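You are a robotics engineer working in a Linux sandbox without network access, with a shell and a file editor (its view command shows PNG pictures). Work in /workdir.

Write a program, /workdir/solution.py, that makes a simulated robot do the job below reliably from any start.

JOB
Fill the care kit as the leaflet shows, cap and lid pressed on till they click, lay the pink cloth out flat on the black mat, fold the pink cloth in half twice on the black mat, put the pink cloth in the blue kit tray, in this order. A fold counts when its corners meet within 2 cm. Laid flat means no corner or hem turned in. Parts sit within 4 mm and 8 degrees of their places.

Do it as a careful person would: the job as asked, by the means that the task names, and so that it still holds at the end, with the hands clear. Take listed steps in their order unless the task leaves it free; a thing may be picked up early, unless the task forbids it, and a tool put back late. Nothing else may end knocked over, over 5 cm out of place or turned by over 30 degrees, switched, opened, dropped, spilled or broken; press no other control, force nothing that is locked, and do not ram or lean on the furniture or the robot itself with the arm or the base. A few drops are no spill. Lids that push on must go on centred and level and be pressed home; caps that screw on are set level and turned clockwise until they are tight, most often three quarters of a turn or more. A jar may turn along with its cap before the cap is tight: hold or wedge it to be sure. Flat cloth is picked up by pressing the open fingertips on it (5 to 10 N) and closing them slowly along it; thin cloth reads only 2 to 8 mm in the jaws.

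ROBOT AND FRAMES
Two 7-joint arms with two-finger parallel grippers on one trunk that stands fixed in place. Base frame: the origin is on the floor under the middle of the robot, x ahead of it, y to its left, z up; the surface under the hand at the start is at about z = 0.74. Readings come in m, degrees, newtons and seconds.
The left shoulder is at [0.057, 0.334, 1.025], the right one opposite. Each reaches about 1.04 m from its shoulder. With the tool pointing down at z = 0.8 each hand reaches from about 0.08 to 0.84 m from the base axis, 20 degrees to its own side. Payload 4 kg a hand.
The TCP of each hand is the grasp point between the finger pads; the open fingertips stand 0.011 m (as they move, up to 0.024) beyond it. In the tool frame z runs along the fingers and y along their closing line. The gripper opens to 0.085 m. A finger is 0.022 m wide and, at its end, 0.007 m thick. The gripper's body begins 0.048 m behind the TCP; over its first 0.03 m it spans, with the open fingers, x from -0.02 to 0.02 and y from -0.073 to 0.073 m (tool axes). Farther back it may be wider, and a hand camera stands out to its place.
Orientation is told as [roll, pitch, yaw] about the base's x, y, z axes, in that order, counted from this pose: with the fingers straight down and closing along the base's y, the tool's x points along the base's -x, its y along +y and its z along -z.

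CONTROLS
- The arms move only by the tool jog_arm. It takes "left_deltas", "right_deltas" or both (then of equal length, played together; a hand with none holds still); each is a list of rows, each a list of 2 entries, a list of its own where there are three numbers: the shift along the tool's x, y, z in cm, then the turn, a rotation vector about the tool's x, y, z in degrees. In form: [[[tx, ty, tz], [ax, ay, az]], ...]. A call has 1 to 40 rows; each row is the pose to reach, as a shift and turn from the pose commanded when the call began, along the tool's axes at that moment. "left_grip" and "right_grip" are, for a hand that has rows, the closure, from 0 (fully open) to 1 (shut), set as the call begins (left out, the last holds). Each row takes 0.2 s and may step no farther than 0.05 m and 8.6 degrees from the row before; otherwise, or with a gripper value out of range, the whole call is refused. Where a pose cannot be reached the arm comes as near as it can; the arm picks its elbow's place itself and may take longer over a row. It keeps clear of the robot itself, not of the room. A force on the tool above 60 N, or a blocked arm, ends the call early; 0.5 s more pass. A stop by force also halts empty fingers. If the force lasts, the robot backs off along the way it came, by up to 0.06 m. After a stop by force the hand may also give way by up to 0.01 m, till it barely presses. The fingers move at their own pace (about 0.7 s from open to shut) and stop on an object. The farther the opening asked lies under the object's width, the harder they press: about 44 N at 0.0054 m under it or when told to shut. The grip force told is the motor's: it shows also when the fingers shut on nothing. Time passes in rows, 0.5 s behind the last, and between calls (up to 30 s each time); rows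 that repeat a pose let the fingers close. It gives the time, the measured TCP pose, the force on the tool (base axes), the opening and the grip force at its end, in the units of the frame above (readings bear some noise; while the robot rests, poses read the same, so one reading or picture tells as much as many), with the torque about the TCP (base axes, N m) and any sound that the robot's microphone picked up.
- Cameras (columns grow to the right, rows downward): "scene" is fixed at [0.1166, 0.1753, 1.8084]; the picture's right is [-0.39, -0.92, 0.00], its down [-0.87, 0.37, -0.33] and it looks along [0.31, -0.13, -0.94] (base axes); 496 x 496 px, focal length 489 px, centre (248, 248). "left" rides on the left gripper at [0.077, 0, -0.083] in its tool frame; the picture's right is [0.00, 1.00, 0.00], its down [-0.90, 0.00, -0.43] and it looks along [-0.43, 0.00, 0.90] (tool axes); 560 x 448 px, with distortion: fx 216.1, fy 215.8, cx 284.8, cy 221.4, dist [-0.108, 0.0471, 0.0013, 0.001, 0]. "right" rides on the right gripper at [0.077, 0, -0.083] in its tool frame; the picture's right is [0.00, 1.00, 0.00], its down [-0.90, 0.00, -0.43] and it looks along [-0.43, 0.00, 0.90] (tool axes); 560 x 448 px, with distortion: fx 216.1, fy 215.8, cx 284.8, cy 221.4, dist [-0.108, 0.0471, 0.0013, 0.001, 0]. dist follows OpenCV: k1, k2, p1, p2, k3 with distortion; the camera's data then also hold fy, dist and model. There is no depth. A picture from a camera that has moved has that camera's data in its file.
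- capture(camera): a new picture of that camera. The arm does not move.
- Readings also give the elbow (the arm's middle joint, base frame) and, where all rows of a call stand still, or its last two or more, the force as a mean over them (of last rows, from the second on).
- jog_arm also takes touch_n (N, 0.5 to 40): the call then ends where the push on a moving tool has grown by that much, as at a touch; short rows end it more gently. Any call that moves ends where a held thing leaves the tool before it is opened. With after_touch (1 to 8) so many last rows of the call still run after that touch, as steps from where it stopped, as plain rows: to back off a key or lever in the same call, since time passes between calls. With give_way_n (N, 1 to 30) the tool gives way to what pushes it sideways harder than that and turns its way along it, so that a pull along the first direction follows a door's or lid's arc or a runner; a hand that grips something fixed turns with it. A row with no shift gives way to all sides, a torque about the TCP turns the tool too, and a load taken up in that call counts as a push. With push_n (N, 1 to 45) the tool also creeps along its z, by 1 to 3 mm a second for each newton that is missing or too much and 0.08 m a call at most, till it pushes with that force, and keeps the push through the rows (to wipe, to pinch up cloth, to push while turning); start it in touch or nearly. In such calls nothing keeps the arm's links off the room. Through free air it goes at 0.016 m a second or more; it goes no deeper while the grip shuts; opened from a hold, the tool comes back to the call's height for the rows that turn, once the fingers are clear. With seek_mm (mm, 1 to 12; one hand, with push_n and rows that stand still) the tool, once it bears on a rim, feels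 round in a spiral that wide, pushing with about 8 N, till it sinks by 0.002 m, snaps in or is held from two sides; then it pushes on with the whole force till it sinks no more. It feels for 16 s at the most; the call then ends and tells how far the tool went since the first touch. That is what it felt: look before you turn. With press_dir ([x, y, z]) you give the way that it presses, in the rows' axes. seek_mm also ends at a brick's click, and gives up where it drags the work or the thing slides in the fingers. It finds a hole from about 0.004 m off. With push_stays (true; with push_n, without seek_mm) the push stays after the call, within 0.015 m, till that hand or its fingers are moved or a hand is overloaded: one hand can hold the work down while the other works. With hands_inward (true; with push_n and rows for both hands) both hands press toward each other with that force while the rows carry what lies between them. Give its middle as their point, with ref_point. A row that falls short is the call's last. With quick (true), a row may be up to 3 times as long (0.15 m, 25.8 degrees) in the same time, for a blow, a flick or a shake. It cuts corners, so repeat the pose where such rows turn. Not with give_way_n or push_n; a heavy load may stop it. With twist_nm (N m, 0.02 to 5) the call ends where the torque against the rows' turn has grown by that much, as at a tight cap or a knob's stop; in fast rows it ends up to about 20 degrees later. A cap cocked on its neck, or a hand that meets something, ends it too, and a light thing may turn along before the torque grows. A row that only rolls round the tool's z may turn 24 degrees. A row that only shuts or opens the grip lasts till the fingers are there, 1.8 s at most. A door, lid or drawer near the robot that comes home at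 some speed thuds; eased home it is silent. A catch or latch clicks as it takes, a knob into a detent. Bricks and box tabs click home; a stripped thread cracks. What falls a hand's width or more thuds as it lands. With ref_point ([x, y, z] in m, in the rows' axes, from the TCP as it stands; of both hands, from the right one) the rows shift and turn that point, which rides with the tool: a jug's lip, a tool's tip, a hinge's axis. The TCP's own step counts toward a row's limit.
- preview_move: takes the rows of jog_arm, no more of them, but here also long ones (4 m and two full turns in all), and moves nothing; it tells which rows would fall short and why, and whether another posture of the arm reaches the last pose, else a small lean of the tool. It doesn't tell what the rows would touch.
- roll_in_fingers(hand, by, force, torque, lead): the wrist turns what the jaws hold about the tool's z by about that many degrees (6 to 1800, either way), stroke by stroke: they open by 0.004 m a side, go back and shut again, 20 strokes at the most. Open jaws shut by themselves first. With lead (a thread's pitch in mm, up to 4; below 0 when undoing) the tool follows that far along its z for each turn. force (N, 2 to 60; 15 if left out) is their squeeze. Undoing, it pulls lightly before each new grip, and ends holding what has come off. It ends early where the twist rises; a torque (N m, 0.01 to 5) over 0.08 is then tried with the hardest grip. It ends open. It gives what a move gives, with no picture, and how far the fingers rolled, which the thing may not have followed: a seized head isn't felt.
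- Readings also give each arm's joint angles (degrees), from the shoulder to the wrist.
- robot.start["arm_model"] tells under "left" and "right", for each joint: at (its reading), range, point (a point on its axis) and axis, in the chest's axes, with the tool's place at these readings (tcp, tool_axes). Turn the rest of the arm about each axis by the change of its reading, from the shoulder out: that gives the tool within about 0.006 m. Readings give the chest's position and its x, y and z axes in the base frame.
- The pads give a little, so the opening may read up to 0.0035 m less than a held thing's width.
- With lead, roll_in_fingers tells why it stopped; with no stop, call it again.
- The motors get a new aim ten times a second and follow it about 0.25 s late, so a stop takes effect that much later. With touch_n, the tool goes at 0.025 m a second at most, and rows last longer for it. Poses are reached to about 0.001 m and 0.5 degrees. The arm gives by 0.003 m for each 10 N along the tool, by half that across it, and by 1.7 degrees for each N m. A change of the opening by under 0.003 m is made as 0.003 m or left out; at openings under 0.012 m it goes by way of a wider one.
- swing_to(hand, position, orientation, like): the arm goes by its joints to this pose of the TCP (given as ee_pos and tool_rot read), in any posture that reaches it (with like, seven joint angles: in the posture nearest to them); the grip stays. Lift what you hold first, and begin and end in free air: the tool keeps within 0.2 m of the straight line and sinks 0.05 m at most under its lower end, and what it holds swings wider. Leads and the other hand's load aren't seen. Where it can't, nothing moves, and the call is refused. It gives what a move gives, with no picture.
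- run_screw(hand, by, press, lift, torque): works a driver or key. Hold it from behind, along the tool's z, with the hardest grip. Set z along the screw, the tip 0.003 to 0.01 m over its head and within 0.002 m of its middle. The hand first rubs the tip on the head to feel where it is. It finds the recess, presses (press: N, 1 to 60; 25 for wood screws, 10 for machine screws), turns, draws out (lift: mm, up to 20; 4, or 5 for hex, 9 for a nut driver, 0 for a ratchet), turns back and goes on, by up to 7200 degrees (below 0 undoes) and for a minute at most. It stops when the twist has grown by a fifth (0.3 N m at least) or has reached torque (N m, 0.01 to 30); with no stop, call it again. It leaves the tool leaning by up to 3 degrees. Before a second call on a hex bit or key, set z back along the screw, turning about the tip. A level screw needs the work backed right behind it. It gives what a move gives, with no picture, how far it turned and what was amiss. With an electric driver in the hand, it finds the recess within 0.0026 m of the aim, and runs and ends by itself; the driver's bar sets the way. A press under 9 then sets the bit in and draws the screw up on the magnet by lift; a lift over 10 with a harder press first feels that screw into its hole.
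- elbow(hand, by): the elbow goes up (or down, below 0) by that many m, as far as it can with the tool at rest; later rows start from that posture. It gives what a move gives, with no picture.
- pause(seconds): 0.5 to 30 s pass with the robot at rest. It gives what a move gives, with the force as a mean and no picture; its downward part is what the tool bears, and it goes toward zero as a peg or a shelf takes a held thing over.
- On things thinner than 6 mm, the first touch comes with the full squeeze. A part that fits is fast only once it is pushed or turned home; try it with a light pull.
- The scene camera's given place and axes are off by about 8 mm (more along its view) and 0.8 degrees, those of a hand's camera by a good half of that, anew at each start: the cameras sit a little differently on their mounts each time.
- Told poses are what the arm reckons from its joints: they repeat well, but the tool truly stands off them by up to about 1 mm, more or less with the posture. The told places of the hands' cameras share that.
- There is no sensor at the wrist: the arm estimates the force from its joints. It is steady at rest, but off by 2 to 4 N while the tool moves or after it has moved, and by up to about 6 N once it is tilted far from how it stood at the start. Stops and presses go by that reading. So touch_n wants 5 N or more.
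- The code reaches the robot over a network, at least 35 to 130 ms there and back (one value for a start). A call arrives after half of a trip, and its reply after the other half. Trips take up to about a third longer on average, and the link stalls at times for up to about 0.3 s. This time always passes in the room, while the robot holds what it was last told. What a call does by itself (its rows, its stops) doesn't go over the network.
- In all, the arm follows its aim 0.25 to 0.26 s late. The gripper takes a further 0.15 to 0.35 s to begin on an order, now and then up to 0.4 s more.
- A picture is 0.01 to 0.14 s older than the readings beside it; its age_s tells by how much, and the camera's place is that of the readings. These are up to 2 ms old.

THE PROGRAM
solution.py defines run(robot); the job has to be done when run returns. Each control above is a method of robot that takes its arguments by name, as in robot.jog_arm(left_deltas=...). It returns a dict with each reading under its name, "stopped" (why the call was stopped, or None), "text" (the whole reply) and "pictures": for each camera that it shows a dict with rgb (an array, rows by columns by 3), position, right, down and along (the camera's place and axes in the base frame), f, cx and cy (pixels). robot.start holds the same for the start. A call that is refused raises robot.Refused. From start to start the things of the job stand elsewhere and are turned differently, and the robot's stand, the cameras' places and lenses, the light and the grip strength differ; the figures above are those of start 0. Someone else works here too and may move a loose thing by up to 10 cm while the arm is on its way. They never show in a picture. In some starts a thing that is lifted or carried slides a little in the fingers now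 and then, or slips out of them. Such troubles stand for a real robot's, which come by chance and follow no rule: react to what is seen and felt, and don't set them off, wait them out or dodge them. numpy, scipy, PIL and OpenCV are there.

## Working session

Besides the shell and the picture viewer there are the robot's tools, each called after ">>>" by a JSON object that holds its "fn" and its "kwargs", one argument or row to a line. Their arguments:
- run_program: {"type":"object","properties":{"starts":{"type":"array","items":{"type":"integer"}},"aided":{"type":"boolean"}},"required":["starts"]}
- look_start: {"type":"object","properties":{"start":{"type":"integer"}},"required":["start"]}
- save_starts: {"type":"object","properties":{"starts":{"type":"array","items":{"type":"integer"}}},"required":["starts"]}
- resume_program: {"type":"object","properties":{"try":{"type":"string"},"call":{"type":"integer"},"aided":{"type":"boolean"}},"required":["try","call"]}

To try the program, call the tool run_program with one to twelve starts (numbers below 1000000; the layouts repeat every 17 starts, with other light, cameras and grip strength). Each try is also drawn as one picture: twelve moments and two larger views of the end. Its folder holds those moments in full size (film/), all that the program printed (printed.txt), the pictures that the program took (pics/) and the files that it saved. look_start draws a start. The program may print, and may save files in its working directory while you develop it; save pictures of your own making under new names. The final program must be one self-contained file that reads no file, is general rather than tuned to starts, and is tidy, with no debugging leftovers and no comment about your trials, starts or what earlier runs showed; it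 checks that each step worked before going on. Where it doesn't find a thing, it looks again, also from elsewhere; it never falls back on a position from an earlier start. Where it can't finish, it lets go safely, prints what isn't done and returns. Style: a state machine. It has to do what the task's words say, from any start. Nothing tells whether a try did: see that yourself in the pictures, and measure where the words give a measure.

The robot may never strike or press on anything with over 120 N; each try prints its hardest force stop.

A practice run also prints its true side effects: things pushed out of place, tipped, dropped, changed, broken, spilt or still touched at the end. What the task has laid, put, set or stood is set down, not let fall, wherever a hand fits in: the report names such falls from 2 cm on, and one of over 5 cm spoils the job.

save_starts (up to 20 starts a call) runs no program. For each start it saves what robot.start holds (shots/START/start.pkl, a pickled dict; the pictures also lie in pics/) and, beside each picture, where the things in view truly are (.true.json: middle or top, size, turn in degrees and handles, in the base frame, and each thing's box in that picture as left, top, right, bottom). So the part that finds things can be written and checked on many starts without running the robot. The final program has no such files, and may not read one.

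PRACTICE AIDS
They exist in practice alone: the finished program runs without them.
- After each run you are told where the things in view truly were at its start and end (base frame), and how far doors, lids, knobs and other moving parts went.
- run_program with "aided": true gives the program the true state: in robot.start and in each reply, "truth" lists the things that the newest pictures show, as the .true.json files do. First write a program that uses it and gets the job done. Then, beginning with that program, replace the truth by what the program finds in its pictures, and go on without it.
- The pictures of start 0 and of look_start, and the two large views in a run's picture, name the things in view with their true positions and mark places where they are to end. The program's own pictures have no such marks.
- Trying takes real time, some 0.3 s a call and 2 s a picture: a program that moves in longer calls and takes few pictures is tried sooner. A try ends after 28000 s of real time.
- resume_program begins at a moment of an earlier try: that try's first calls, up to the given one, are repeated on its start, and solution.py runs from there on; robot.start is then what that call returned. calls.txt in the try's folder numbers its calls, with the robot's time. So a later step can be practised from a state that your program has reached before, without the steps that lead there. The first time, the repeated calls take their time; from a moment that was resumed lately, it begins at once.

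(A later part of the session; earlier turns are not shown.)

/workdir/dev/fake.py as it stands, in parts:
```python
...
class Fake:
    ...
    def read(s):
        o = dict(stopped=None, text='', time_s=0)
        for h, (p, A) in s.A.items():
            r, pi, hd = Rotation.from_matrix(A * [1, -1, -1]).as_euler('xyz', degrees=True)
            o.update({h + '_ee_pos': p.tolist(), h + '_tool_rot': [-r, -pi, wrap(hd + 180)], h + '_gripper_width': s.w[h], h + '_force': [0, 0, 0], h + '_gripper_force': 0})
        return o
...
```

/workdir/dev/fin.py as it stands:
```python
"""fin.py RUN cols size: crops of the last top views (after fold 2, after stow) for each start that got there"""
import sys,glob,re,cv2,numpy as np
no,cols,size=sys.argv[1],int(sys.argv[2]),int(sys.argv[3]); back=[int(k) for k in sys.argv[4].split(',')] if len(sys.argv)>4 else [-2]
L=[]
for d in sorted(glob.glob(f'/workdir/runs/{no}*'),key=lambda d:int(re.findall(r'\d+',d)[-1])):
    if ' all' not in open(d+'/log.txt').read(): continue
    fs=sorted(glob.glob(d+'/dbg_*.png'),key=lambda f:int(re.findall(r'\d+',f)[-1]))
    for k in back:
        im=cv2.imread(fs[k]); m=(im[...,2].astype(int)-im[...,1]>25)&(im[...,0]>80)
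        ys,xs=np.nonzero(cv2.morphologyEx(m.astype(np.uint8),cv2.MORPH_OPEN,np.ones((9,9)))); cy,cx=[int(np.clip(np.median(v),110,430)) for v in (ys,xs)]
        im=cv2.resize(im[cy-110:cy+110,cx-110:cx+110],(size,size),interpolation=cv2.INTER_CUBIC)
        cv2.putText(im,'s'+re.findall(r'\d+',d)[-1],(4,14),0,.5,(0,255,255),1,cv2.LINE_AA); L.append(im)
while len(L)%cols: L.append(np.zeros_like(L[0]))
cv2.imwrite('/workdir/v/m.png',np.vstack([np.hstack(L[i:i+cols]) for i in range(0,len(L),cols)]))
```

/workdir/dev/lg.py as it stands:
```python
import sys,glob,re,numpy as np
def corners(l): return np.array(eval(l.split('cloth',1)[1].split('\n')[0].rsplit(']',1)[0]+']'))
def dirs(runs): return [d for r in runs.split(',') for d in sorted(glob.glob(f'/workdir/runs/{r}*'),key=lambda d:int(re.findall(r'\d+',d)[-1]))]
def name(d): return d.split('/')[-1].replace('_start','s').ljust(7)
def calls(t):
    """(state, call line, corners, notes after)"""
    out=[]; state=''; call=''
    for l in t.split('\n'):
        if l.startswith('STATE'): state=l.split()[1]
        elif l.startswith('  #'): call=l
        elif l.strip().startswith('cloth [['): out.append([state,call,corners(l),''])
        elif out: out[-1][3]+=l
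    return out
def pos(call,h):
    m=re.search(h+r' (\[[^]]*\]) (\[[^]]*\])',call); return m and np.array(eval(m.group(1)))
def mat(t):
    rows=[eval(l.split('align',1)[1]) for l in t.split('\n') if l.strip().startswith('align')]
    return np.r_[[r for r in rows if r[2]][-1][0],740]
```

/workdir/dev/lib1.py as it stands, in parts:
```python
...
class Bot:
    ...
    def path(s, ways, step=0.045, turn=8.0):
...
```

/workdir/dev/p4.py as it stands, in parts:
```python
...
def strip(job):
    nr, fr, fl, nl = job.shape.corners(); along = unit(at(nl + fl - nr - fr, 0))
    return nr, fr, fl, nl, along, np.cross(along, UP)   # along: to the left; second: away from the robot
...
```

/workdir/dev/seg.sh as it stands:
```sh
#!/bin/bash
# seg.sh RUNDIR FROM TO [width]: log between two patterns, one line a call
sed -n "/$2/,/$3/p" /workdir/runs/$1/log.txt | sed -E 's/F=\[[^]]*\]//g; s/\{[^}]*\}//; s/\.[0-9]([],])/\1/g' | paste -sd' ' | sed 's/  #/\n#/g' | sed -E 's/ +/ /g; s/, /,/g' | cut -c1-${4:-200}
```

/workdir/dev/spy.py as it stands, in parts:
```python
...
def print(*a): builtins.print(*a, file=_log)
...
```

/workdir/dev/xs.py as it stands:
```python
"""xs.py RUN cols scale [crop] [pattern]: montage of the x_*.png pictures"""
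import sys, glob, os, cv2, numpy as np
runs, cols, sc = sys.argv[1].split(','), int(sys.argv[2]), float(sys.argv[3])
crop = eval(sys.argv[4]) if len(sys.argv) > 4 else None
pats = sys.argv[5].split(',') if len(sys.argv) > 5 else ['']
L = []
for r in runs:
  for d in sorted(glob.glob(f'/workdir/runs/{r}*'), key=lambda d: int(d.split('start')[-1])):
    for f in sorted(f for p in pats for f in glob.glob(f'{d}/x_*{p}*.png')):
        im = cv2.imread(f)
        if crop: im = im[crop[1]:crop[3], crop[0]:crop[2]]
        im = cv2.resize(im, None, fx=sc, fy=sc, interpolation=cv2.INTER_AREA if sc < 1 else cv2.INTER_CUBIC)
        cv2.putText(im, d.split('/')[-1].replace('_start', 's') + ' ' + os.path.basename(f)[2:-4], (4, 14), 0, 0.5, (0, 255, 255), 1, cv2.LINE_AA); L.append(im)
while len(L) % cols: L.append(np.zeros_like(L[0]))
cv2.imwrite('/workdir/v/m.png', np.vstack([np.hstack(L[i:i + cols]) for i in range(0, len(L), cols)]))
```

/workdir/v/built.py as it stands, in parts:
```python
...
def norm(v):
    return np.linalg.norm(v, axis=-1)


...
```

```bash
cd /workdir && python3 - <<'E'
exec(open('/workdir/dev/lg.py').read())
for d in dirs('083_start37,083_start42,082_start38,082_start37'):
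    t=open(d+'/log.txt').read(); c=calls(t); M=mat(t); print(name(d)); last=None
    for x in c:
        if x[0] in('draw_out','smooth','iron','centre') and 'slide' in x[3]:
            w=eval(x[3].split('slide',1)[1].split(')]')[0]+')]'); 
            print('   ',x[0][:4],w[0][0][:2],w[-1][0][:2],w[0][1],'c3',last[3].tolist(),'->',x[2][3].tolist(),'z',x[2][:,2].tolist())
        if x[0]=='inspect' or last is None: last=x[2]
E
```

```text
083s37 
    draw [235, 49] [-140, -120] [-9.0, 15.0, 0.0] c3 [212, 42, 1] -> [-135, -112, 1] z [1, 3, 1, 1]
    smoo [-91, 102] [-99, 252] [17.0, 0.0, 0.0] c3 [-135, -112, 1] -> [-172, 21, 1] z [2, 4, 1, 1]
    smoo [118, 86] [186, 166] [6.0, 0.0, 0.0] c3 [-172, 21, 1] -> [-149, 22, 26] z [1, 5, 0, 26]
    smoo [92, -73] [192, -106] [-57.0, 0.0, 0.0] c3 [-149, 22, 26] -> [-76, -60, 28] z [1, 4, 1, 28]
    smoo [-67, 195] [-117, 252] [22.0, 0.0, 0.0] c3 [-76, -60, 28] -> [-113, -11, 30] z [1, 5, 1, 30]
    iron [-108, -7] [-152, -47] [-11.0, 0.0, 0.0] c3 [-113, -11, 30] -> [-154, -52, 21] z [1, 5, 1, 21]
    smoo [128, 198] [158, 231] [14.0, 0.0, 9.0] c3 [-154, -52, 21] -> [-120, -24, 21] z [1, 5, 1, 21]
    smoo [148, -45] [183, -94] [-10.0, 9.0, 0.0] c3 [-120, -24, 21] -> [-85, -58, 21] z [1, 5, 1, 21]
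    iron [-78, -58] [-121, -100] [-17.0, 0.0, 0.0] c3 [-85, -58, 21] -> [-121, -95, 19] z [1, 5, 1, 19]
083s42 
    draw [232, 89] [-180, -100] [-25.0, 12.0, 0.0] c3 [254, 46, 1] -> [-140, -134, 1] z [1, 4, 1, 1]
    smoo [119, 55] [173, 242] [-99.0, 0.0, 0.0] c3 [-140, -134, 1] -> [-62, -54, 26] z [2, 5, 1, 26]
    smoo [194, -31] [209, -89] [22.0, 0.0, -18.0] c3 [-62, -54, 26] -> [-58, -67, 26] z [3, 5, 1, 26]
    smoo [208, 192] [263, 242] [-93.0, 0.0, 9.0] c3 [-58, -67, 26] -> [-9, -21, 26] z [2, 5, 1, 26]
    iron [-5, -22] [-51, -60] [-31.0, 0.0, 0.0] c3 [-9, -21, 26] -> [-55, -59, 10] z [2, 5, 1, 10]
    smoo [228, 210] [246, 234] [-47.0, 0.0, 18.0] c3 [-55, -59, 10] -> [-36, -47, 10] z [2, 6, 1, 10]
    smoo [-25, -38] [-119, -134] [-37.0, 0.0, 0.0] c3 [-36, -47, 10] -> [-127, -141, 10] z [2, 5, 1, 10]
    iron [-118, -133] [-160, -176] [-47.0, 0.0, 0.0] c3 [-127, -141, 10] -> [-166, -182, 10] z [2, 5, 1, 10]
082s38 
    draw [236, 40] [-140, -140] [-26.0, 18.0, -27.0] c3 [231, 27, 1] -> [181, 9, 1] z [4, 1, 1, 1]
    draw [193, 21] [-180, -140] [16.0, 9.0, -9.0] c3 [181, 9, 1] -> [-154, -131, 1] z [1, 1, 1, 1]
    smoo [117, -7] [211, 181] [-7.0, 0.0, 0.0] c3 [-154, -131, 1] -> [-45, -64, 22] z [1, 3, 1, 22]
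    smoo [-60, 182] [-124, 246] [13.0, 0.0, 0.0] c3 [-45, -64, 22] -> [-90, -9, 20] z [13, 3, 1, 20]
    smoo [150, -28] [218, -60] [71.0, 0.0, 0.0] c3 [-90, -9, 20] -> [-44, -43, 20] z [2, 3, 1, 20]
    smoo [180, 216] [239, 224] [-83.0, -3.0, 0.0] c3 [-44, -43, 20] -> [-25, -11, 20] z [1, 3, 1, 20]
    iron [-34, -16] [-82, -51] [-30.0, 0.0, 0.0] c3 [-25, -11, 20] -> [-71, -44, 17] z [2, 3, 1, 17]
    smoo [204, 190] [233, 224] [-85.0, 0.0, 0.0] c3 [-71, -44, 17] -> [-36, -20, 16] z [1, 3, 1, 16]
    smoo [-55, -5] [-119, -68] [-33.0, 0.0, 0.0] c3 [-36, -20, 16] -> [-97, -78, 13] z [2, 3, 1, 13]
    iron [-102, -82] [-146, -124] [-46.0, 0.0, 0.0] c3 [-97, -78, 13] -> [-134, -115, 13] z [2, 3, 1, 13]
    cent [119, -140] [162, -182] [-76.0, 0.0, 0.0] c3 [-134, -115, 13] -> [-92, -150, 13] z [2, 3, 1, 13]
    smoo [155, 95] [200, 155] [-3.0, 0.0, 0.0] c3 [-92, -150, 13] -> [-48, -108, 13] z [1, 3, 1, 13]
    iron [-50, -113] [-94, -154] [-43.0, 0.0, 0.0] c3 [-48, -108, 13] -> [-87, -145, 13] z [1, 3, 1, 13]
    smoo [163, 114] [205, 156] [-2.0, 0.0, 0.0] c3 [-87, -145, 13] -> [-49, -102, 13] z [1, 3, 1, 13]
082s37 
    draw [233, 49] [-140, -120] [-9.0, 15.0, 0.0] c3 [212, 42, 1] -> [-140, -112, 1] z [1, 4, 1, 1]
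    smoo [-92, -155] [62, -12] [-15.0, 0.0, 0.0] c3 [-140, -112, 1] -> [6, -98, 17] z [1, 4, 1, 17]
    draw [-89, 91] [-180, 180] [12.0, 0.0, 0.0] c3 [6, -98, 17] -> [-94, -73, 24] z [1, 4, 1, 24]
    smoo [80, 101] [151, 250] [-79.0, 0.0, 0.0] c3 [-94, -73, 24] -> [-88, -47, 25] z [1, 4, 1, 25]
    smoo [-128, 217] [-138, 246] [25.0, 0.0, 0.0] c3 [-88, -47, 25] -> [-105, -27, 24] z [1, 4, 1, 24]
    smoo [153, 38] [183, 34] [-1.0, 0.0, 0.0] c3 [-105, -27, 24] -> [-84, -37, 24] z [1, 4, 1, 24]
    smoo [-80, -28] [-102, -84] [-14.0, 0.0, 0.0] c3 [-84, -37, 24] -> [-106, -100, 14] z [1, 5, 1, 14]
    smoo [-149, 181] [-199, 215] [23.0, 0.0, 0.0] c3 [-106, -100, 14] -> [-136, -64, 15] z [1, 4, 1, 15]
    smoo [128, 25] [170, -71] [-6.0, 0.0, 0.0] c3 [-136, -64, 15] -> [-114, -89, 14] z [5, 4, 1, 14]
    smoo [-131, 186] [-154, 224] [22.0, 0.0, 0.0] c3 [-114, -89, 14] -> [-142, -62, 14] z [5, 4, 1, 14]
    smoo [137, -50] [167, -101] [-56.0, 0.0, 0.0] c3 [-142, -62, 14] -> [-118, -90, 14] z [5, 4, 1, 14]
```

```bash
cd /workdir && python3 - <<'E'
import glob,re,cv2,numpy as np
L=[]
for d in ('083_start37','083_start42','082_start38','083_start51'):
    d='runs/'+d
    fs=sorted(glob.glob(d+'/dbg_*.png'),key=lambda f:int(re.findall(r'\d+',f)[-1]))
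    if '51' in d: fs=fs[:1]+fs[2:]
    row=[cv2.resize(cv2.imread(f),(380,380),interpolation=cv2.INTER_AREA) for f in fs[:5]]
    cv2.putText(row[0],d[5:],(4,14),0,.5,(0,255,255),1); L.append(np.hstack(row))
cv2.imwrite('v/m.png',np.vstack(L))
E
```

```text
(no output)
```

View /workdir/v/m.png

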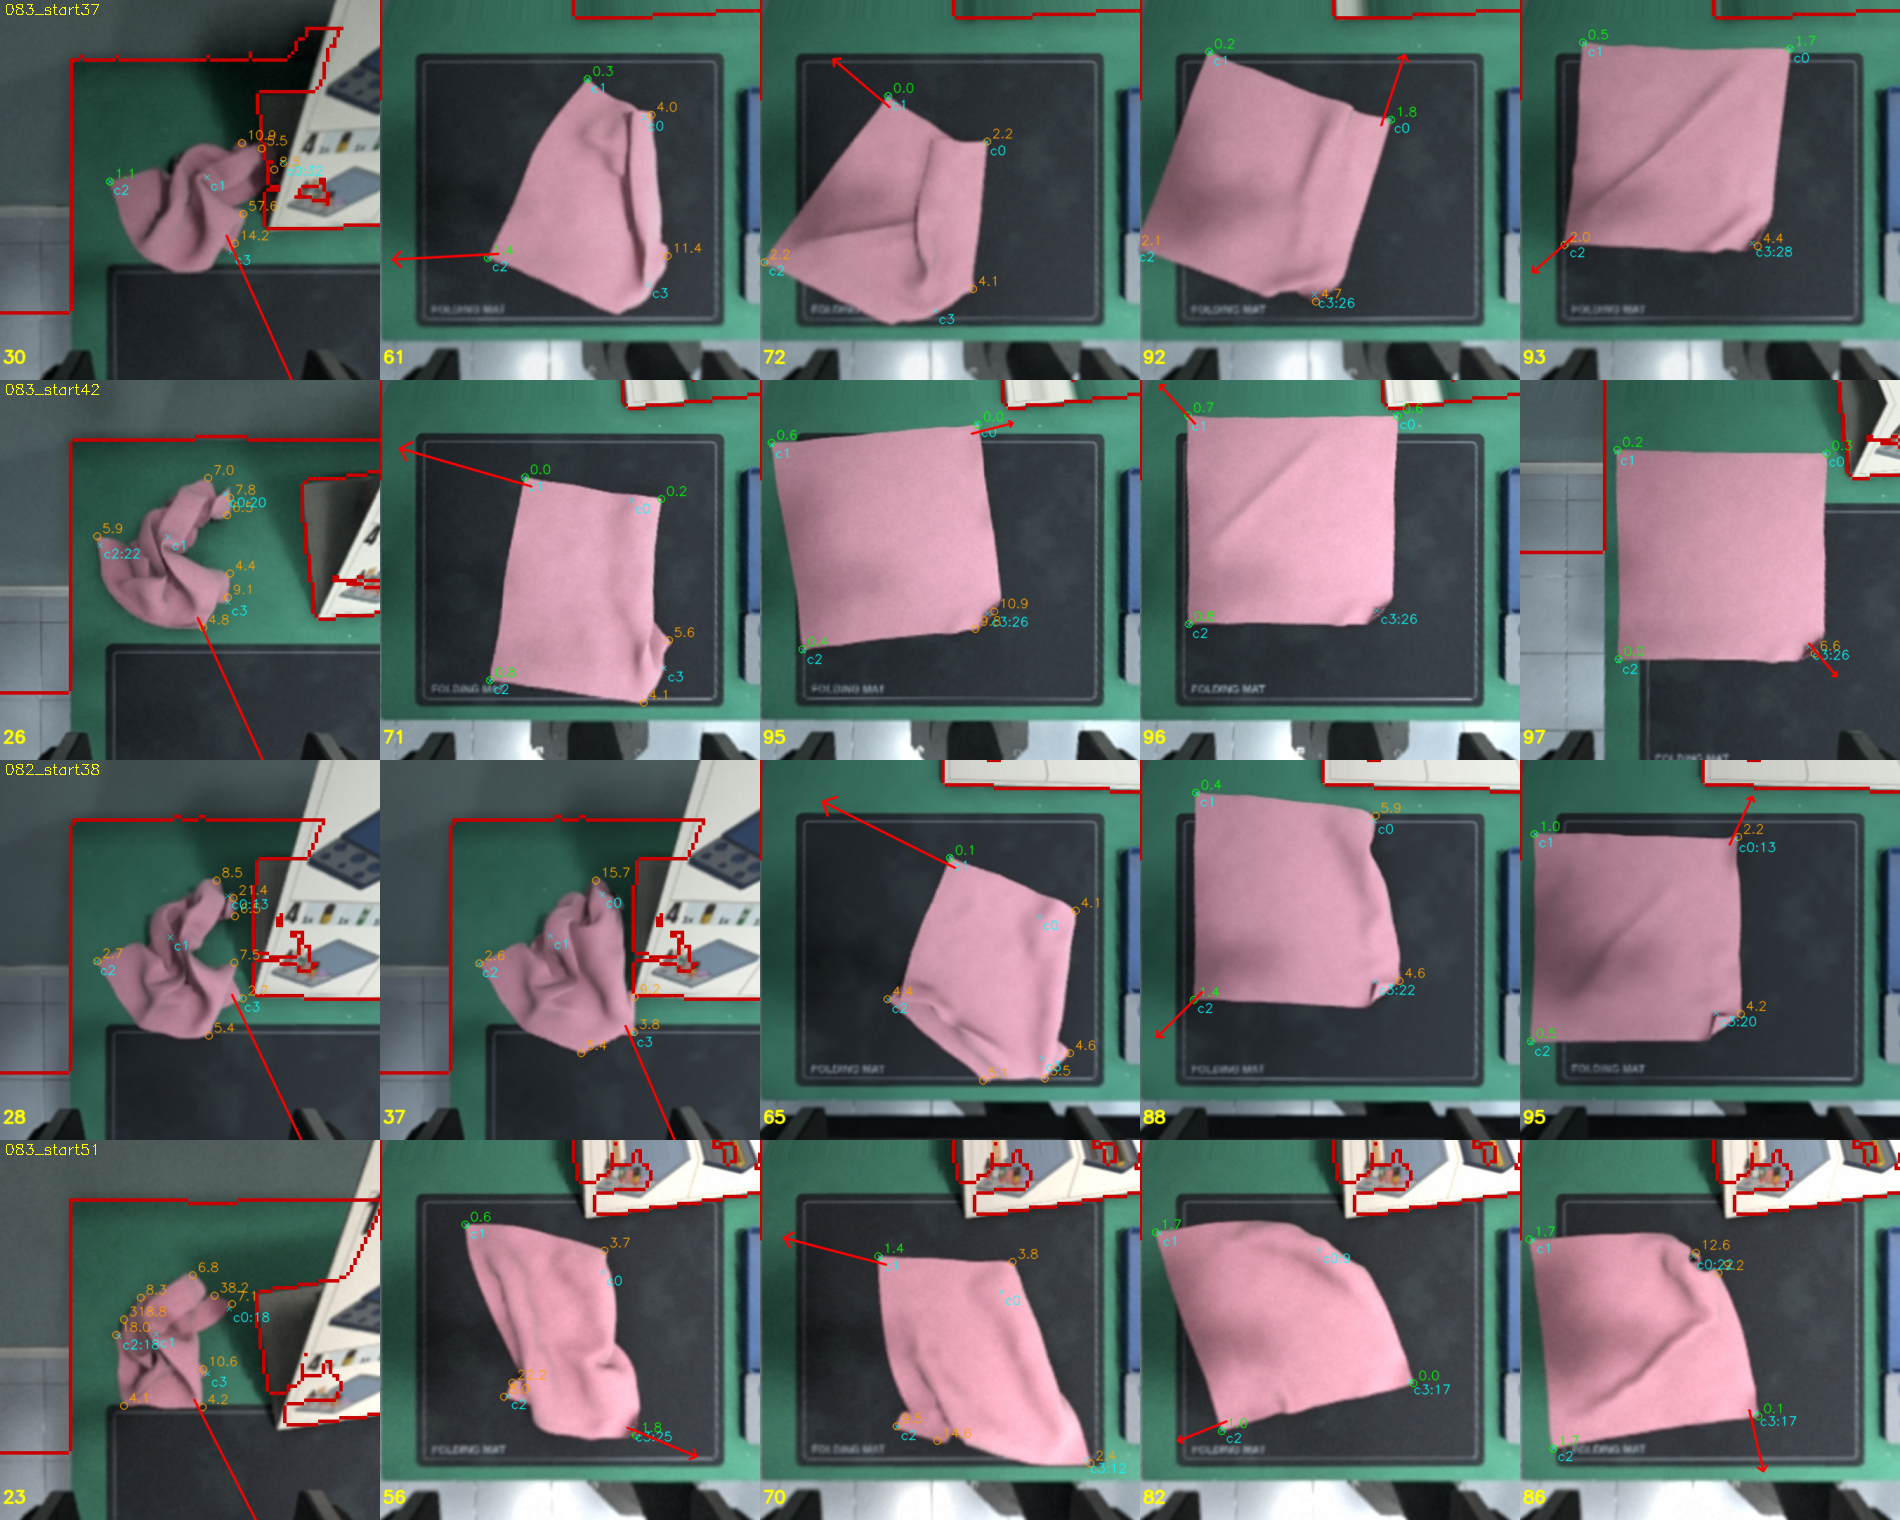

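```bash
cd /workdir && python3 - <<'E'
exec(open('/workdir/dev/lg.py').read())
import collections,os
R=collections.defaultdict(list)
for d in dirs(','.join('%03d'%k for k in range(49,84))):
    if not os.path.exists(d+'/log.txt') or 'start' not in d: continue
    t=open(d+'/log.txt').read()
    if 'STATE calibrate' not in t: continue
    s=int(re.findall(r'\d+',d)[-1]); first=None; res=None
    for l in t.split('\n'):
        if l.strip().startswith('slide') and first is None:
            try: w=eval(l.split('slide',1)[1]); first=(w[0][0][:2], int(np.linalg.norm(C[:,:2]*0+C0[:,:2]-w[0][0][:2],axis=1).argmin()), int(np.linalg.norm(C0[:,:2]-w[0][0][:2],axis=1).min()))
            except Exception as e: first='?'
        if l.strip().startswith('cloth [['):
            C=corners(l)
            if first is None and 'C0' not in dir() or first is None and 'new' in dir() and new: C0=C; new=False
            try: o=float(l.rsplit(']',1)[1])
            except: continue
            if o>=0.95: res=C[:,2]; break
    new=True
    if res is not None: R[s%17].append('%s:%s z%s'%(d.split('/')[-1][:3],'c%d+%d'%first[1:] if first and first!='?' else '-',','.join(map(str,res[[0,2,3]]))))
for k in sorted(R): print(k,' | '.join(R[k]))
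E
```

```text
0 075:c3+30 z1,1,14 | 079:c3+33 z1,1,14 | 082:c3+39 z20,1,15 | 083:c3+46 z10,1,16
1 051:c3+18 z12,1,2 | 072:c3+22 z1,0,1 | 074:c3+18 z1,1,1 | 075:c3+18 z1,1,1 | 079:c3+25 z5,0,1 | 080:c3+21 z16,0,1 | 081:c3+17 z8,0,1 | 082:c3+20 z4,1,0 | 083:c3+21 z1,1,1
2 049:c3+20 z1,30,23 | 051:c3+21 z1,10,3 | 072:c3+20 z1,1,1 | 074:c3+21 z1,1,1 | 075:c3+21 z1,1,1 | 079:c3+22 z1,1,1 | 080:c3+20 z1,1,1 | 081:c3+17 z1,1,1 | 082:c3+14 z1,0,1 | 083:c3+12 z1,1,1
3 049:c3+21 z1,24,27 | 051:c3+23 z4,10,18 | 074:c3+24 z1,1,24 | 075:c3+24 z3,2,2 | 079:c3+13 z4,1,1 | 082:c3+24 z1,0,16 | 083:c3+25 z1,0,30
4 049:c3+14 z14,1,14 | 075:c3+14 z1,1,14 | 079:c3+14 z3,1,2 | 080:c3+14 z2,-8,1 | 081:c3+12 z9,1,1 | 082:c3+19 z13,1,20
5 072:c3+11 z1,1,0 | 074:c3+13 z6,1,1 | 075:c3+12 z1,1,1 | 082:c3+15 z1,1,1 | 083:c3+15 z1,1,1
6 049:c3+18 z1,21,14 | 051:c3+19 z1,4,1 | 072:c3+16 z1,1,0 | 074:c3+18 z1,1,1 | 075:c3+19 z1,1,1 | 080:c3+18 z1,1,1 | 081:c3+14 z1,1,0 | 082:c3+16 z1,1,1 | 083:c3+14 z1,1,1
7 049:c3+20 z9,1,1 | 051:c3+24 z1,4,15 | 079:c3+23 z1,1,0 | 080:c3+21 z0,1,2 | 081:c3+22 z1,1,1
8 049:c3+50 z1,16,8 | 072:c3+50 z1,1,1 | 074:c3+50 z2,1,26 | 075:c3+49 z6,1,20 | 080:c3+51 z5,1,26 | 081:c3+45 z1,0,26 | 082:c3+47 z1,1,26 | 083:c3+47 z2,1,26
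9 079:c3+13 z1,1,1
10 051:c3+16 z1,22,4 | 079:c3+15 z1,1,1 | 080:c3+16 z1,1,1 | 081:c3+22 z1,1,1 | 082:c3+16 z1,1,1 | 083:c3+19 z7,1,1
11 049:c3+11 z1,14,10 | 051:c3+12 z1,5,1 | 072:c3+9 z1,1,1 | 074:c3+11 z1,1,1 | 075:c3+12 z1,-3,1 | 081:c3+18 z1,1,1 | 082:c3+21 z1,1,1 | 083:c3+21 z2,1,1
12 049:c3+22 z1,16,13 | 051:c3+23 z1,21,45 | 072:c3+23 z1,1,1 | 074:c3+24 z1,1,1 | 075:c3+21 z1,1,1 | 080:c3+21 z0,1,1 | 081:c3+8 z1,1,1
13 049:c3+12 z1,14,7 | 079:c3+13 z1,1,1 | 080:c3+12 z1,1,0 | 081:c3+14 z1,1,1 | 082:c3+16 z1,1,1 | 083:c3+15 z1,1,1
14 079:c3+86 z0,1,1
15 079:c3+12 z12,0,1 | 080:c3+13 z1,0,1 | 082:c3+13 z5,1,1 | 083:c3+13 z1,1,1
16 079:c3+24 z1,1,1 | 080:c3+70 z1,1,6 | 081:c3+72 z1,1,2 | 083:c3+65 z1,1,2
```

```bash
cd /workdir && cat > dev/tb.py <<'E'
"""tb.py RUN: T-B corner offsets (left, right) and B-left - B-right at stages of fold 2"""
exec(open('/workdir/dev/lg.py').read())
for d in dirs(sys.argv[1]):
    t=open(d+'/log.txt').read(); c=calls(t)
    k=[i for i,x in enumerate(c) if x[0]=='fold_twice']
    if not k: continue
    F=[x for x in c if x[0]=='fold_once'][0][2]
    e=next((i for i in range(k[0],len(c)) if c[i][0]!='fold_twice'),len(c)); c=c[k[0]:e]
    if not any('trail' in x[3] for x in c): continue
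    C=c[0][2]; o=np.argsort(-C[:,1]); (BL,TL),(BR,TR)=(sorted(k,key=lambda i:-F[i,0]) for k in (o[:2],o[2:]))
    g=[i for i,x in enumerate(c) if 'gather' in x[3]][-1]; h=max(range(len(c)-2),key=lambda i:c[i][2][:,2].mean()); n=h+1
    while (c[n][2]==c[h][2]).all(): n+=1
    def tb(k,ax=(0,1),bb=False): C=c[k][2]; return ''.join('(%3d,%3d)'%tuple(v[list(ax)]) for v in (C[TL]-C[BL],C[TR]-C[BR])+((C[BL]-C[BR],) if bb else ()))
    print(name(d),re.findall(r' V\d',t)[-1:],'0',tb(0),'shut',tb(g),'pre',tb(h-2),'hang xz',tb(h,(0,2),1),'down',tb(n,bb=1),'laid',tb(-1,bb=1))
E
python3 dev/tb.py 083; python3 dev/xs.py 083_start35,083_start49,083_start40,083_start50,083_start39,083_start44 7 0.9 "(135,200,435,448)" w47,shut,taut,lifted,hangr,hangl,zz; ls runs/083_start35/x_*
```

```text
083s35  [' V2'] 0 ( -2,  0)(  0, -6) shut (  2,  1)(  3,  0) pre (  3, -1)(  3, -1) hang xz (  0,  1)(  6,  2)(  2,  0) down (  4,  0)(  3, -5)( -8,  1) laid (  4, -1)(  3, -5)( -8,  1)
083s36  [' V1'] 0 ( -2,  0)(  2,  1) shut (  3,  1)( 12,  0) pre (-17,-24)(  6, -2) hang xz ( -9,  9)(  3,  4)( -7,  0) down ( -6, -8)(  3, -5)(-10, -2) laid ( -5, -7)(  3, -7)(-11, -2)
083s37  [' V0'] 0 ( -1,  3)(  7, 15) shut (  4,  0)( 16, 20) pre (-16,-20)( 16, 20) hang xz (-10,  9)( 13, 26)(  7,  0) down ( -9, -7)( 17,-28)( -2,  1) laid ( -9, -8)( 18,-28)( -2,  1)
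083s39  [' V1'] 0 (  0,  4)( -2,  4) shut (  3,  2)(  3,  5) pre (-15,-17)( -8, 20) hang xz (-17, 17)(-11, 24)(  0,  1) down (-16,-19)(-14,-25)( -5, -1) laid (-16,-19)(-14,-25)( -5, -1)
083s40  [' V0'] 0 ( -3, -3)( 14, -6) shut (  1,  2)( 14, -5) pre (  0,  0)(  9, -3) hang xz (  2,  5)(  7,  3)( -6, -1) down (  3, -1)(  8, -1)(-11,  3) laid (  2, -1)(  8, -1)(-11,  3)
083s42  [' V2'] 0 ( -2, -4)(  9,  9) shut (  3, -4)( 22, 14) pre (  0, -5)( 21, 12) hang xz ( -5, 12)( 10, 22)( 12, -3) down ( -3, -9)(  3,-17)(  5,  4) laid ( -3, -8)(  3,-17)(  5,  4)
083s47  [' V1'] 0 ( -2,  4)( -4,  2) shut (  0,  2)(  2,  3) pre (-13,-13)(-11, 20) hang xz (-15, 14)( -7, 20)( -3,  4) down (-12,-15)(-10,-25)(-10, -4) laid (-14,-15)( -9,-24)( -9, -4)
083s49  [' V2'] 0 ( -1,  4)( -2,  3) shut (  0,  1)( 10, -1) pre ( -1, -1)(  7, -3) hang xz ( -3,  4)(  5,  1)( -4, -3) down ( -1, -2)(  2, -4)( -9,  1) laid ( -2, -3)(  2, -4)( -9,  1)
083s50  [' V0'] 0 ( -1, -4)(  0,  0) shut (  3, -3)(  4,  2) pre (  0, -4)(-12, 16) hang xz (  1,  7)(  0, 13)( -2,  1) down (  1, -5)( -6,-13)( -9,  1) laid (  1, -3)( -5,-13)( -9,  1)
runs/083_start35/x_099_pulled.png
runs/083_start35/x_104_pulled.png
runs/083_start35/x_106_w47.png
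runs/083_start35/x_118_shut.png
runs/083_start35/x_121_taut.png
runs/083_start35/x_124_lifted.png
runs/083_start35/x_126_hangl.png
runs/083_start35/x_127_hangr.png
```

View /workdir/v/m.png

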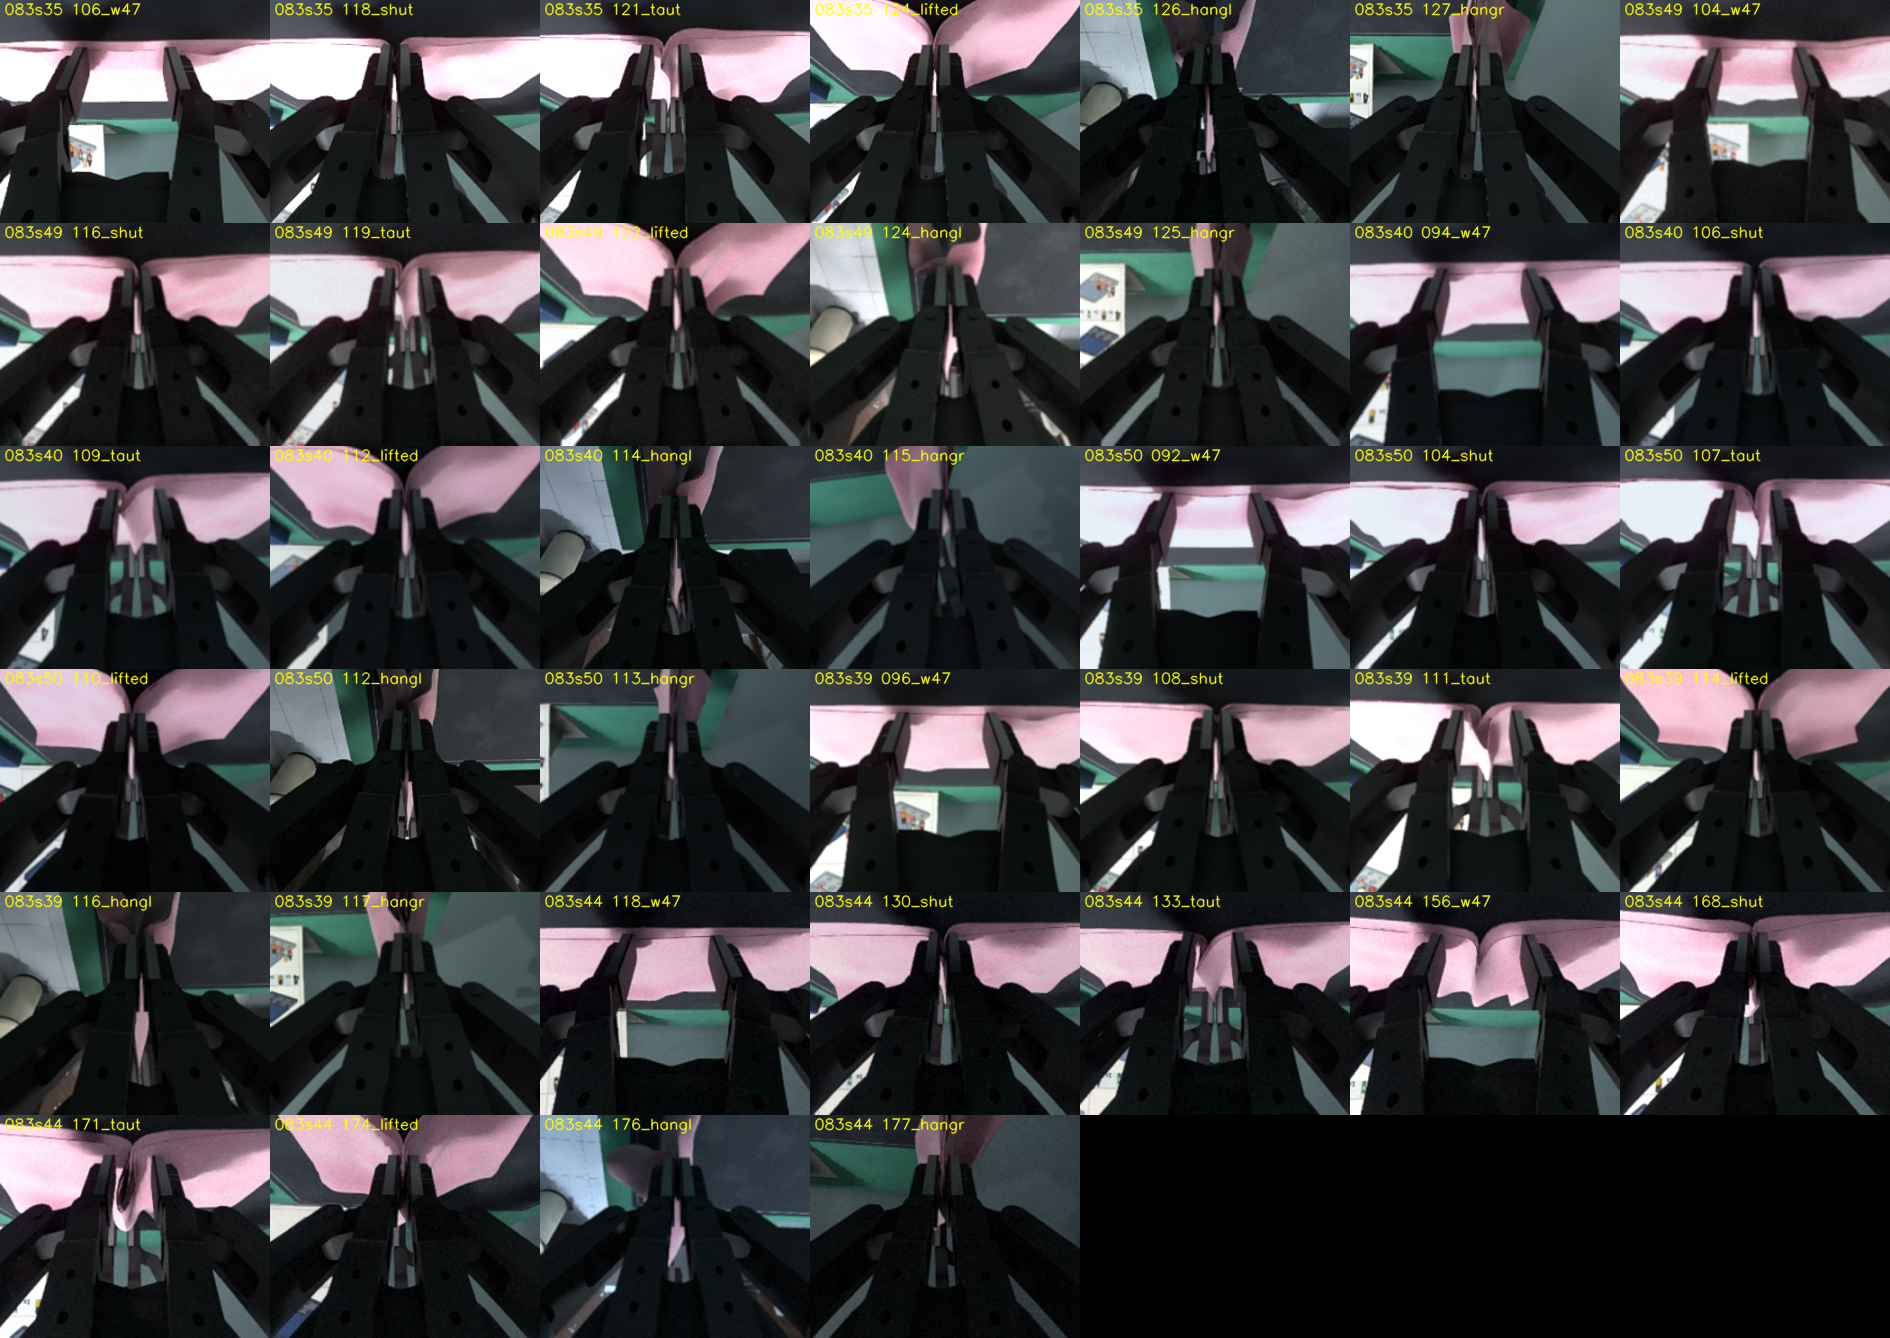

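```bash
cd /workdir && dev/seg.sh 083_start49 "STATE stow" "STATE check" 200 | tail -9 | cut -c1-190; grep -h "is_rectangle" runs/083_start{49,35,50,40}/log.txt | tail -12; python3 dev/fin.py 083 5 300 -2
```

```text
#139 t=280.8 r [585,-12,769] [0,0,-176] w=26.6/0.1 cloth [[-68,0,1],[-77,0,2],[-78,-4,3],[-66,-4,1]] 0.27 
#140 t=281.8 r [584,-9,768] [0,0,-176] w=18.1/0.0 cloth [[-68,0,1],[-77,0,2],[-78,-5,3],[-66,-4,1]] 0.28 
#141 t=283.3 r [584,-5,769] [0,0,-176] w=11.8/0.1 cloth [[-68,0,1],[-77,0,2],[-78,-4,3],[-66,-4,1]] 0.27 
#142 t=284.9 r [584,-1,769] [0,0,-175] w=0.0/25.2 cloth [[-68,0,1],[-77,0,2],[-78,-4,3],[-66,-4,1]] 0.27 
#143 t=290.7 r [622,-275,775] [-0,0,-179] w=0.0/25.4 cloth [[-68,0,1],[-77,0,2],[-78,-4,3],[-66,-4,1]] 0.27 
#144 t=292.1 r [623,-275,775] [-0,0,-179] w=30.0/0.1 cloth [[-68,0,1],[-77,0,2],[-78,-4,3],[-66,-4,1]] 0.27 
#145 t=293.1 r [623,-275,775] [-0,0,-179] w=30.0/0.1 cloth [[-68,0,1],[-77,0,2],[-78,-4,3],[-66,-4,1]] 0.27 
#146 t=294.7 r [623,-275,830] [-0,0,-179] w=30.0/0.0 cloth [[-68,0,1],[-77,0,2],[-78,-4,3],[-66,-4,1]] 0.27 
#147 t=297.5 r [400,-400,1049] [0,19,-159] w=30.0/0.1 cloth [[-68,0,1],[-77,0,2],[-78,-4,3],[-66,-4,1]] 0.27 STATE check_stowed t=297.5 wall=802
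    is_rectangle (True, [155, 304], 1.0)
    is_rectangle (True, [155, 159], 1.07)
    is_rectangle (True, [150, 299], 0.98)
    is_rectangle (True, [152, 156], 1.05)
    is_rectangle (True, [150, 300], 0.99)
    is_rectangle (True, [152, 152], 1.02)
    is_rectangle (True, [151, 300], 0.97)
    is_rectangle (True, [155, 156], 1.05)
```

View /workdir/v/m.png

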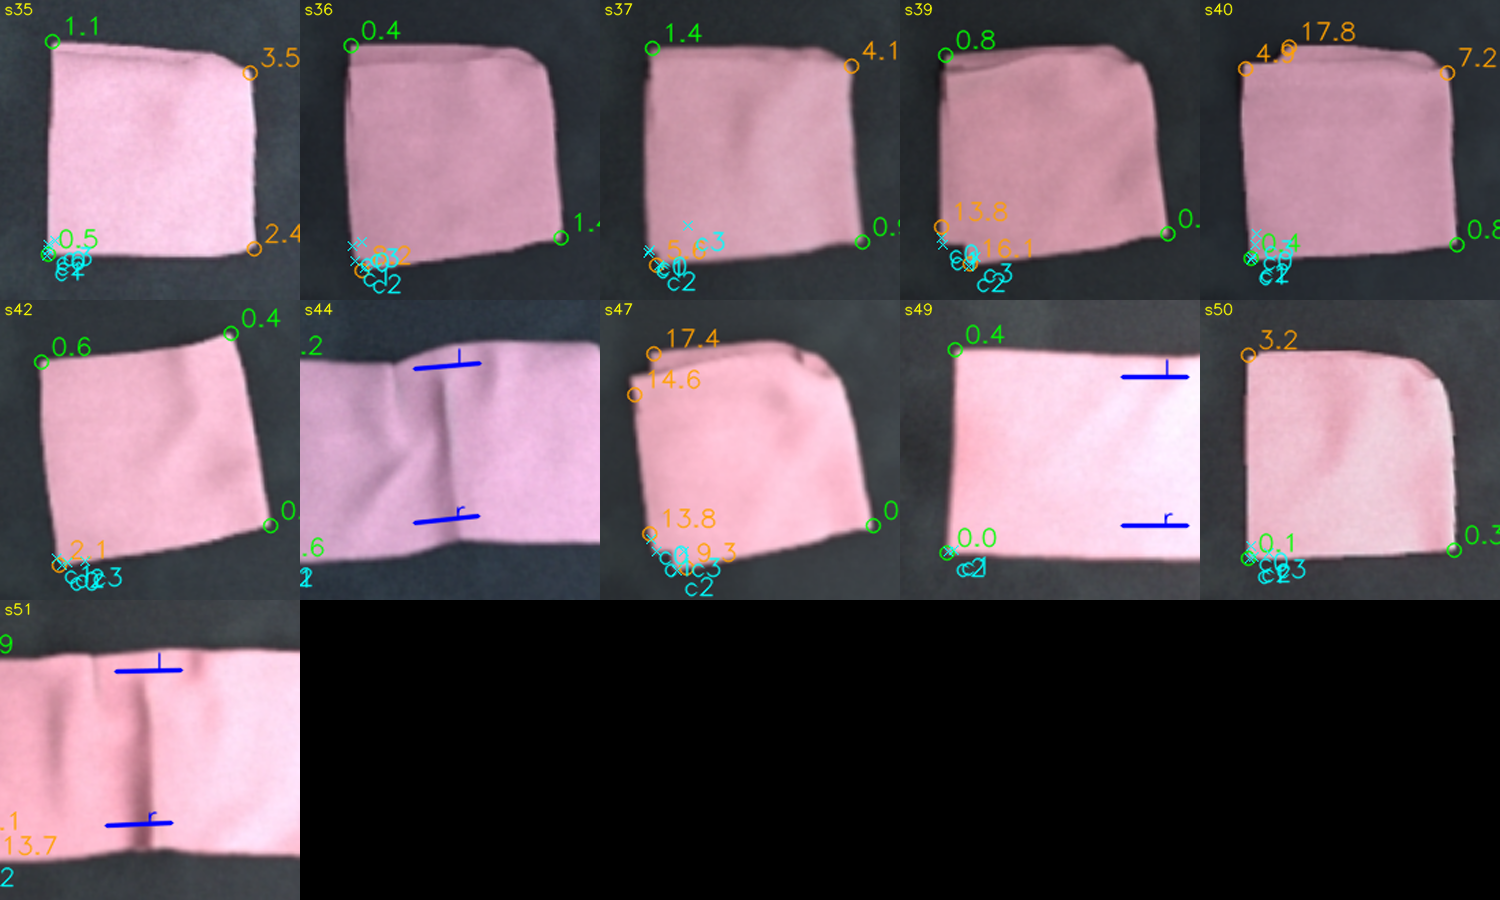

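```bash
cd /workdir && cat dev/p5.py; ls runs | grep -E "^07[0-9]" | tr '\n' ' '; grep -h "gather\|SAY" runs/071*/log.txt | cut -c1-200 | head; python3 dev/xs.py 083_start35,083_start42,083_start49,083_start50,083_start36,083_start37 6 1.4 "(180,150,390,400)" hangl,zz
```

```text
T0 = np.array([0, 0, tip_length(0)])
def nudge(job, p, by, hand='left'):
    H = job.hands; q = lambda p, z: tipat(hand, p, z, 0)
    job.come_down(hand, q(p, .003), 0.0)
    H.bear_down({hand: [q(p, .005), q(p, .001), q(p, -.001), q(p, -.001)]})
    H.bear_down(H.paths({hand: [q(p + by, -.001), q(p + by, -.001), q(p + by, .008)]}, .004)); H.move(**{hand: q(p + by, .04)})
def hold_at(spot, heading, pitch, grip=MIDDLE): return Hold(fingertips_on(at(spot, TABLE), heading, pitch, 0, grip.opening), towards(heading + 90), grip)
def trail2(job, onward, end, wipe=0.025, drag=0.035, top=0.165, low=0.006, film=True, turn=0.0, slack=0.0):
    H = job.hands; poses = dict(H.pose); mid = at(np.mean([q.tip for q in poses.values()], 0), TABLE)
    def st(p, z, t=turn): return {h: replace(q, heading=q.heading + t).holding(T0, at(p + spin(t) @ (q.tip - mid) * (1 - slack), TABLE + z)) for h, q in poses.items()}
    job.carry([st(mid, .04, 0)], .012); say(job, f'lifted jaws {[H.opening(h) for h in poses]} F {H.reading["left_force"]}'); film and shot(job, 'lift', 'right')
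    begin = end - onward * (0.133 + drag)
    job.carry([st(mid, top, 0), st(begin - onward * .02, top)], .02); say(job, 'hanging'); film and shot(job, 'hang', 'right')
    job.carry([st(begin, .128), st(begin + onward * .07, .07), st(end - onward * .025, .02), st(end, low)], .015); say(job, 'down'); film and shot(job, 'down', 'right')
    H.play({h: [H.pose[h]] * 2 for h in poses}, RELEASE)
    job.carry([st(end + onward * wipe, low)], .008); job.carry([st(end + onward * wipe, .06)], .015)
    now = H.pose['right']; H.move(right=[now.shifted([-.03, -.08, .08]), REST['right']])
def fold2b(job, geo, band=.003, pitch=25, far_pitch=0, inside=.014, grip=MIDDLE, **kw):
    H = job.hands; nr, fr, fl, nl, along, far = geo; hd = bearing(far)
    edge = job.shape.hem(-far, (nr + nl) / 2); spine = job.shape.hem(far, (fr + fl) / 2)
    holds = {'left': hold_at(spine - far * inside, hd, far_pitch, grip), 'right': hold_at(edge + far * (band + .011 * math.cos(math.radians(pitch))), hd, pitch, grip)}
    print('SAY edge', _i(edge - job.mat.origin), 'spine', _i(spine - job.mat.origin))
    job.pinch(holds); say(job, f'pinched {[H.opening(h) for h in holds]}'); close_up(job, 'shut', 'right'); close_up(job, 'shutl', 'left')
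    trail2(job, -along, at((edge + spine) / 2, TABLE) - along * .075, **kw); result(job)
070_start16 071_start16 072_start1 072_start11 072_start12 072_start2 072_start3 072_start5 072_start6 072_start8 073_start0 073_start1 073_start3 073_start4 074_start1 074_start11 074_start12 074_start2 074_start3 074_start5 074_start6 074_start8 075_start0 075_start1 075_start11 075_start12 075_start2 075_start3 075_start4 075_start5 075_start6 075_start8 076_start12 077_start12 078_start12 079_start0 079_start1 079_start10 079_start13 079_start14 079_start15 079_start16 079_start2 079_start3 079_start4 079_start7 079_start9 SAY start [[-85, -158, 3], [-88, -150, 1], [-74, 143, 1], [-85, 139, 4]] top 22 0.49
SAY nudged [[-84, -149, 4], [-88, -150, 1], [-75, 143, 1], [-79, 139, 10]] top 27 0.5
SAY edge [-86, -3, 3] spine [61, -7, 3]
SAY pinched [0.0021, 0.0035] [[-89, -128, 5], [-99, -127, 1], [-73, 125, 1], [-70, 126, 6]] top 45 0.41
SAY lifted jaws [0.0021, 0.0035] F [-0.9, 0.9, 0.8] [[-87, -120, 3], [-97, -119, 1], [-73, 114, 1], [-69, 115, 8]] top 60 0.4
SAY hanging [[-65, 90, 33], [-73, 108, 29], [-62, 115, 32], [-58, 132, 35]] top 184 0.11
SAY down [[-71, 48, 1], [-71, 52, 3], [-72, 50, 4], [-70, 51, 6]] top 30 0.23
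SAY end [[-73, 40, 1], [-73, 44, 3], [-74, 42, 4], [-71, 41, 6]] top 31 0.25
SAY RESULT end gaps [4, 4, 2, 5, 5, 4] area 23
```

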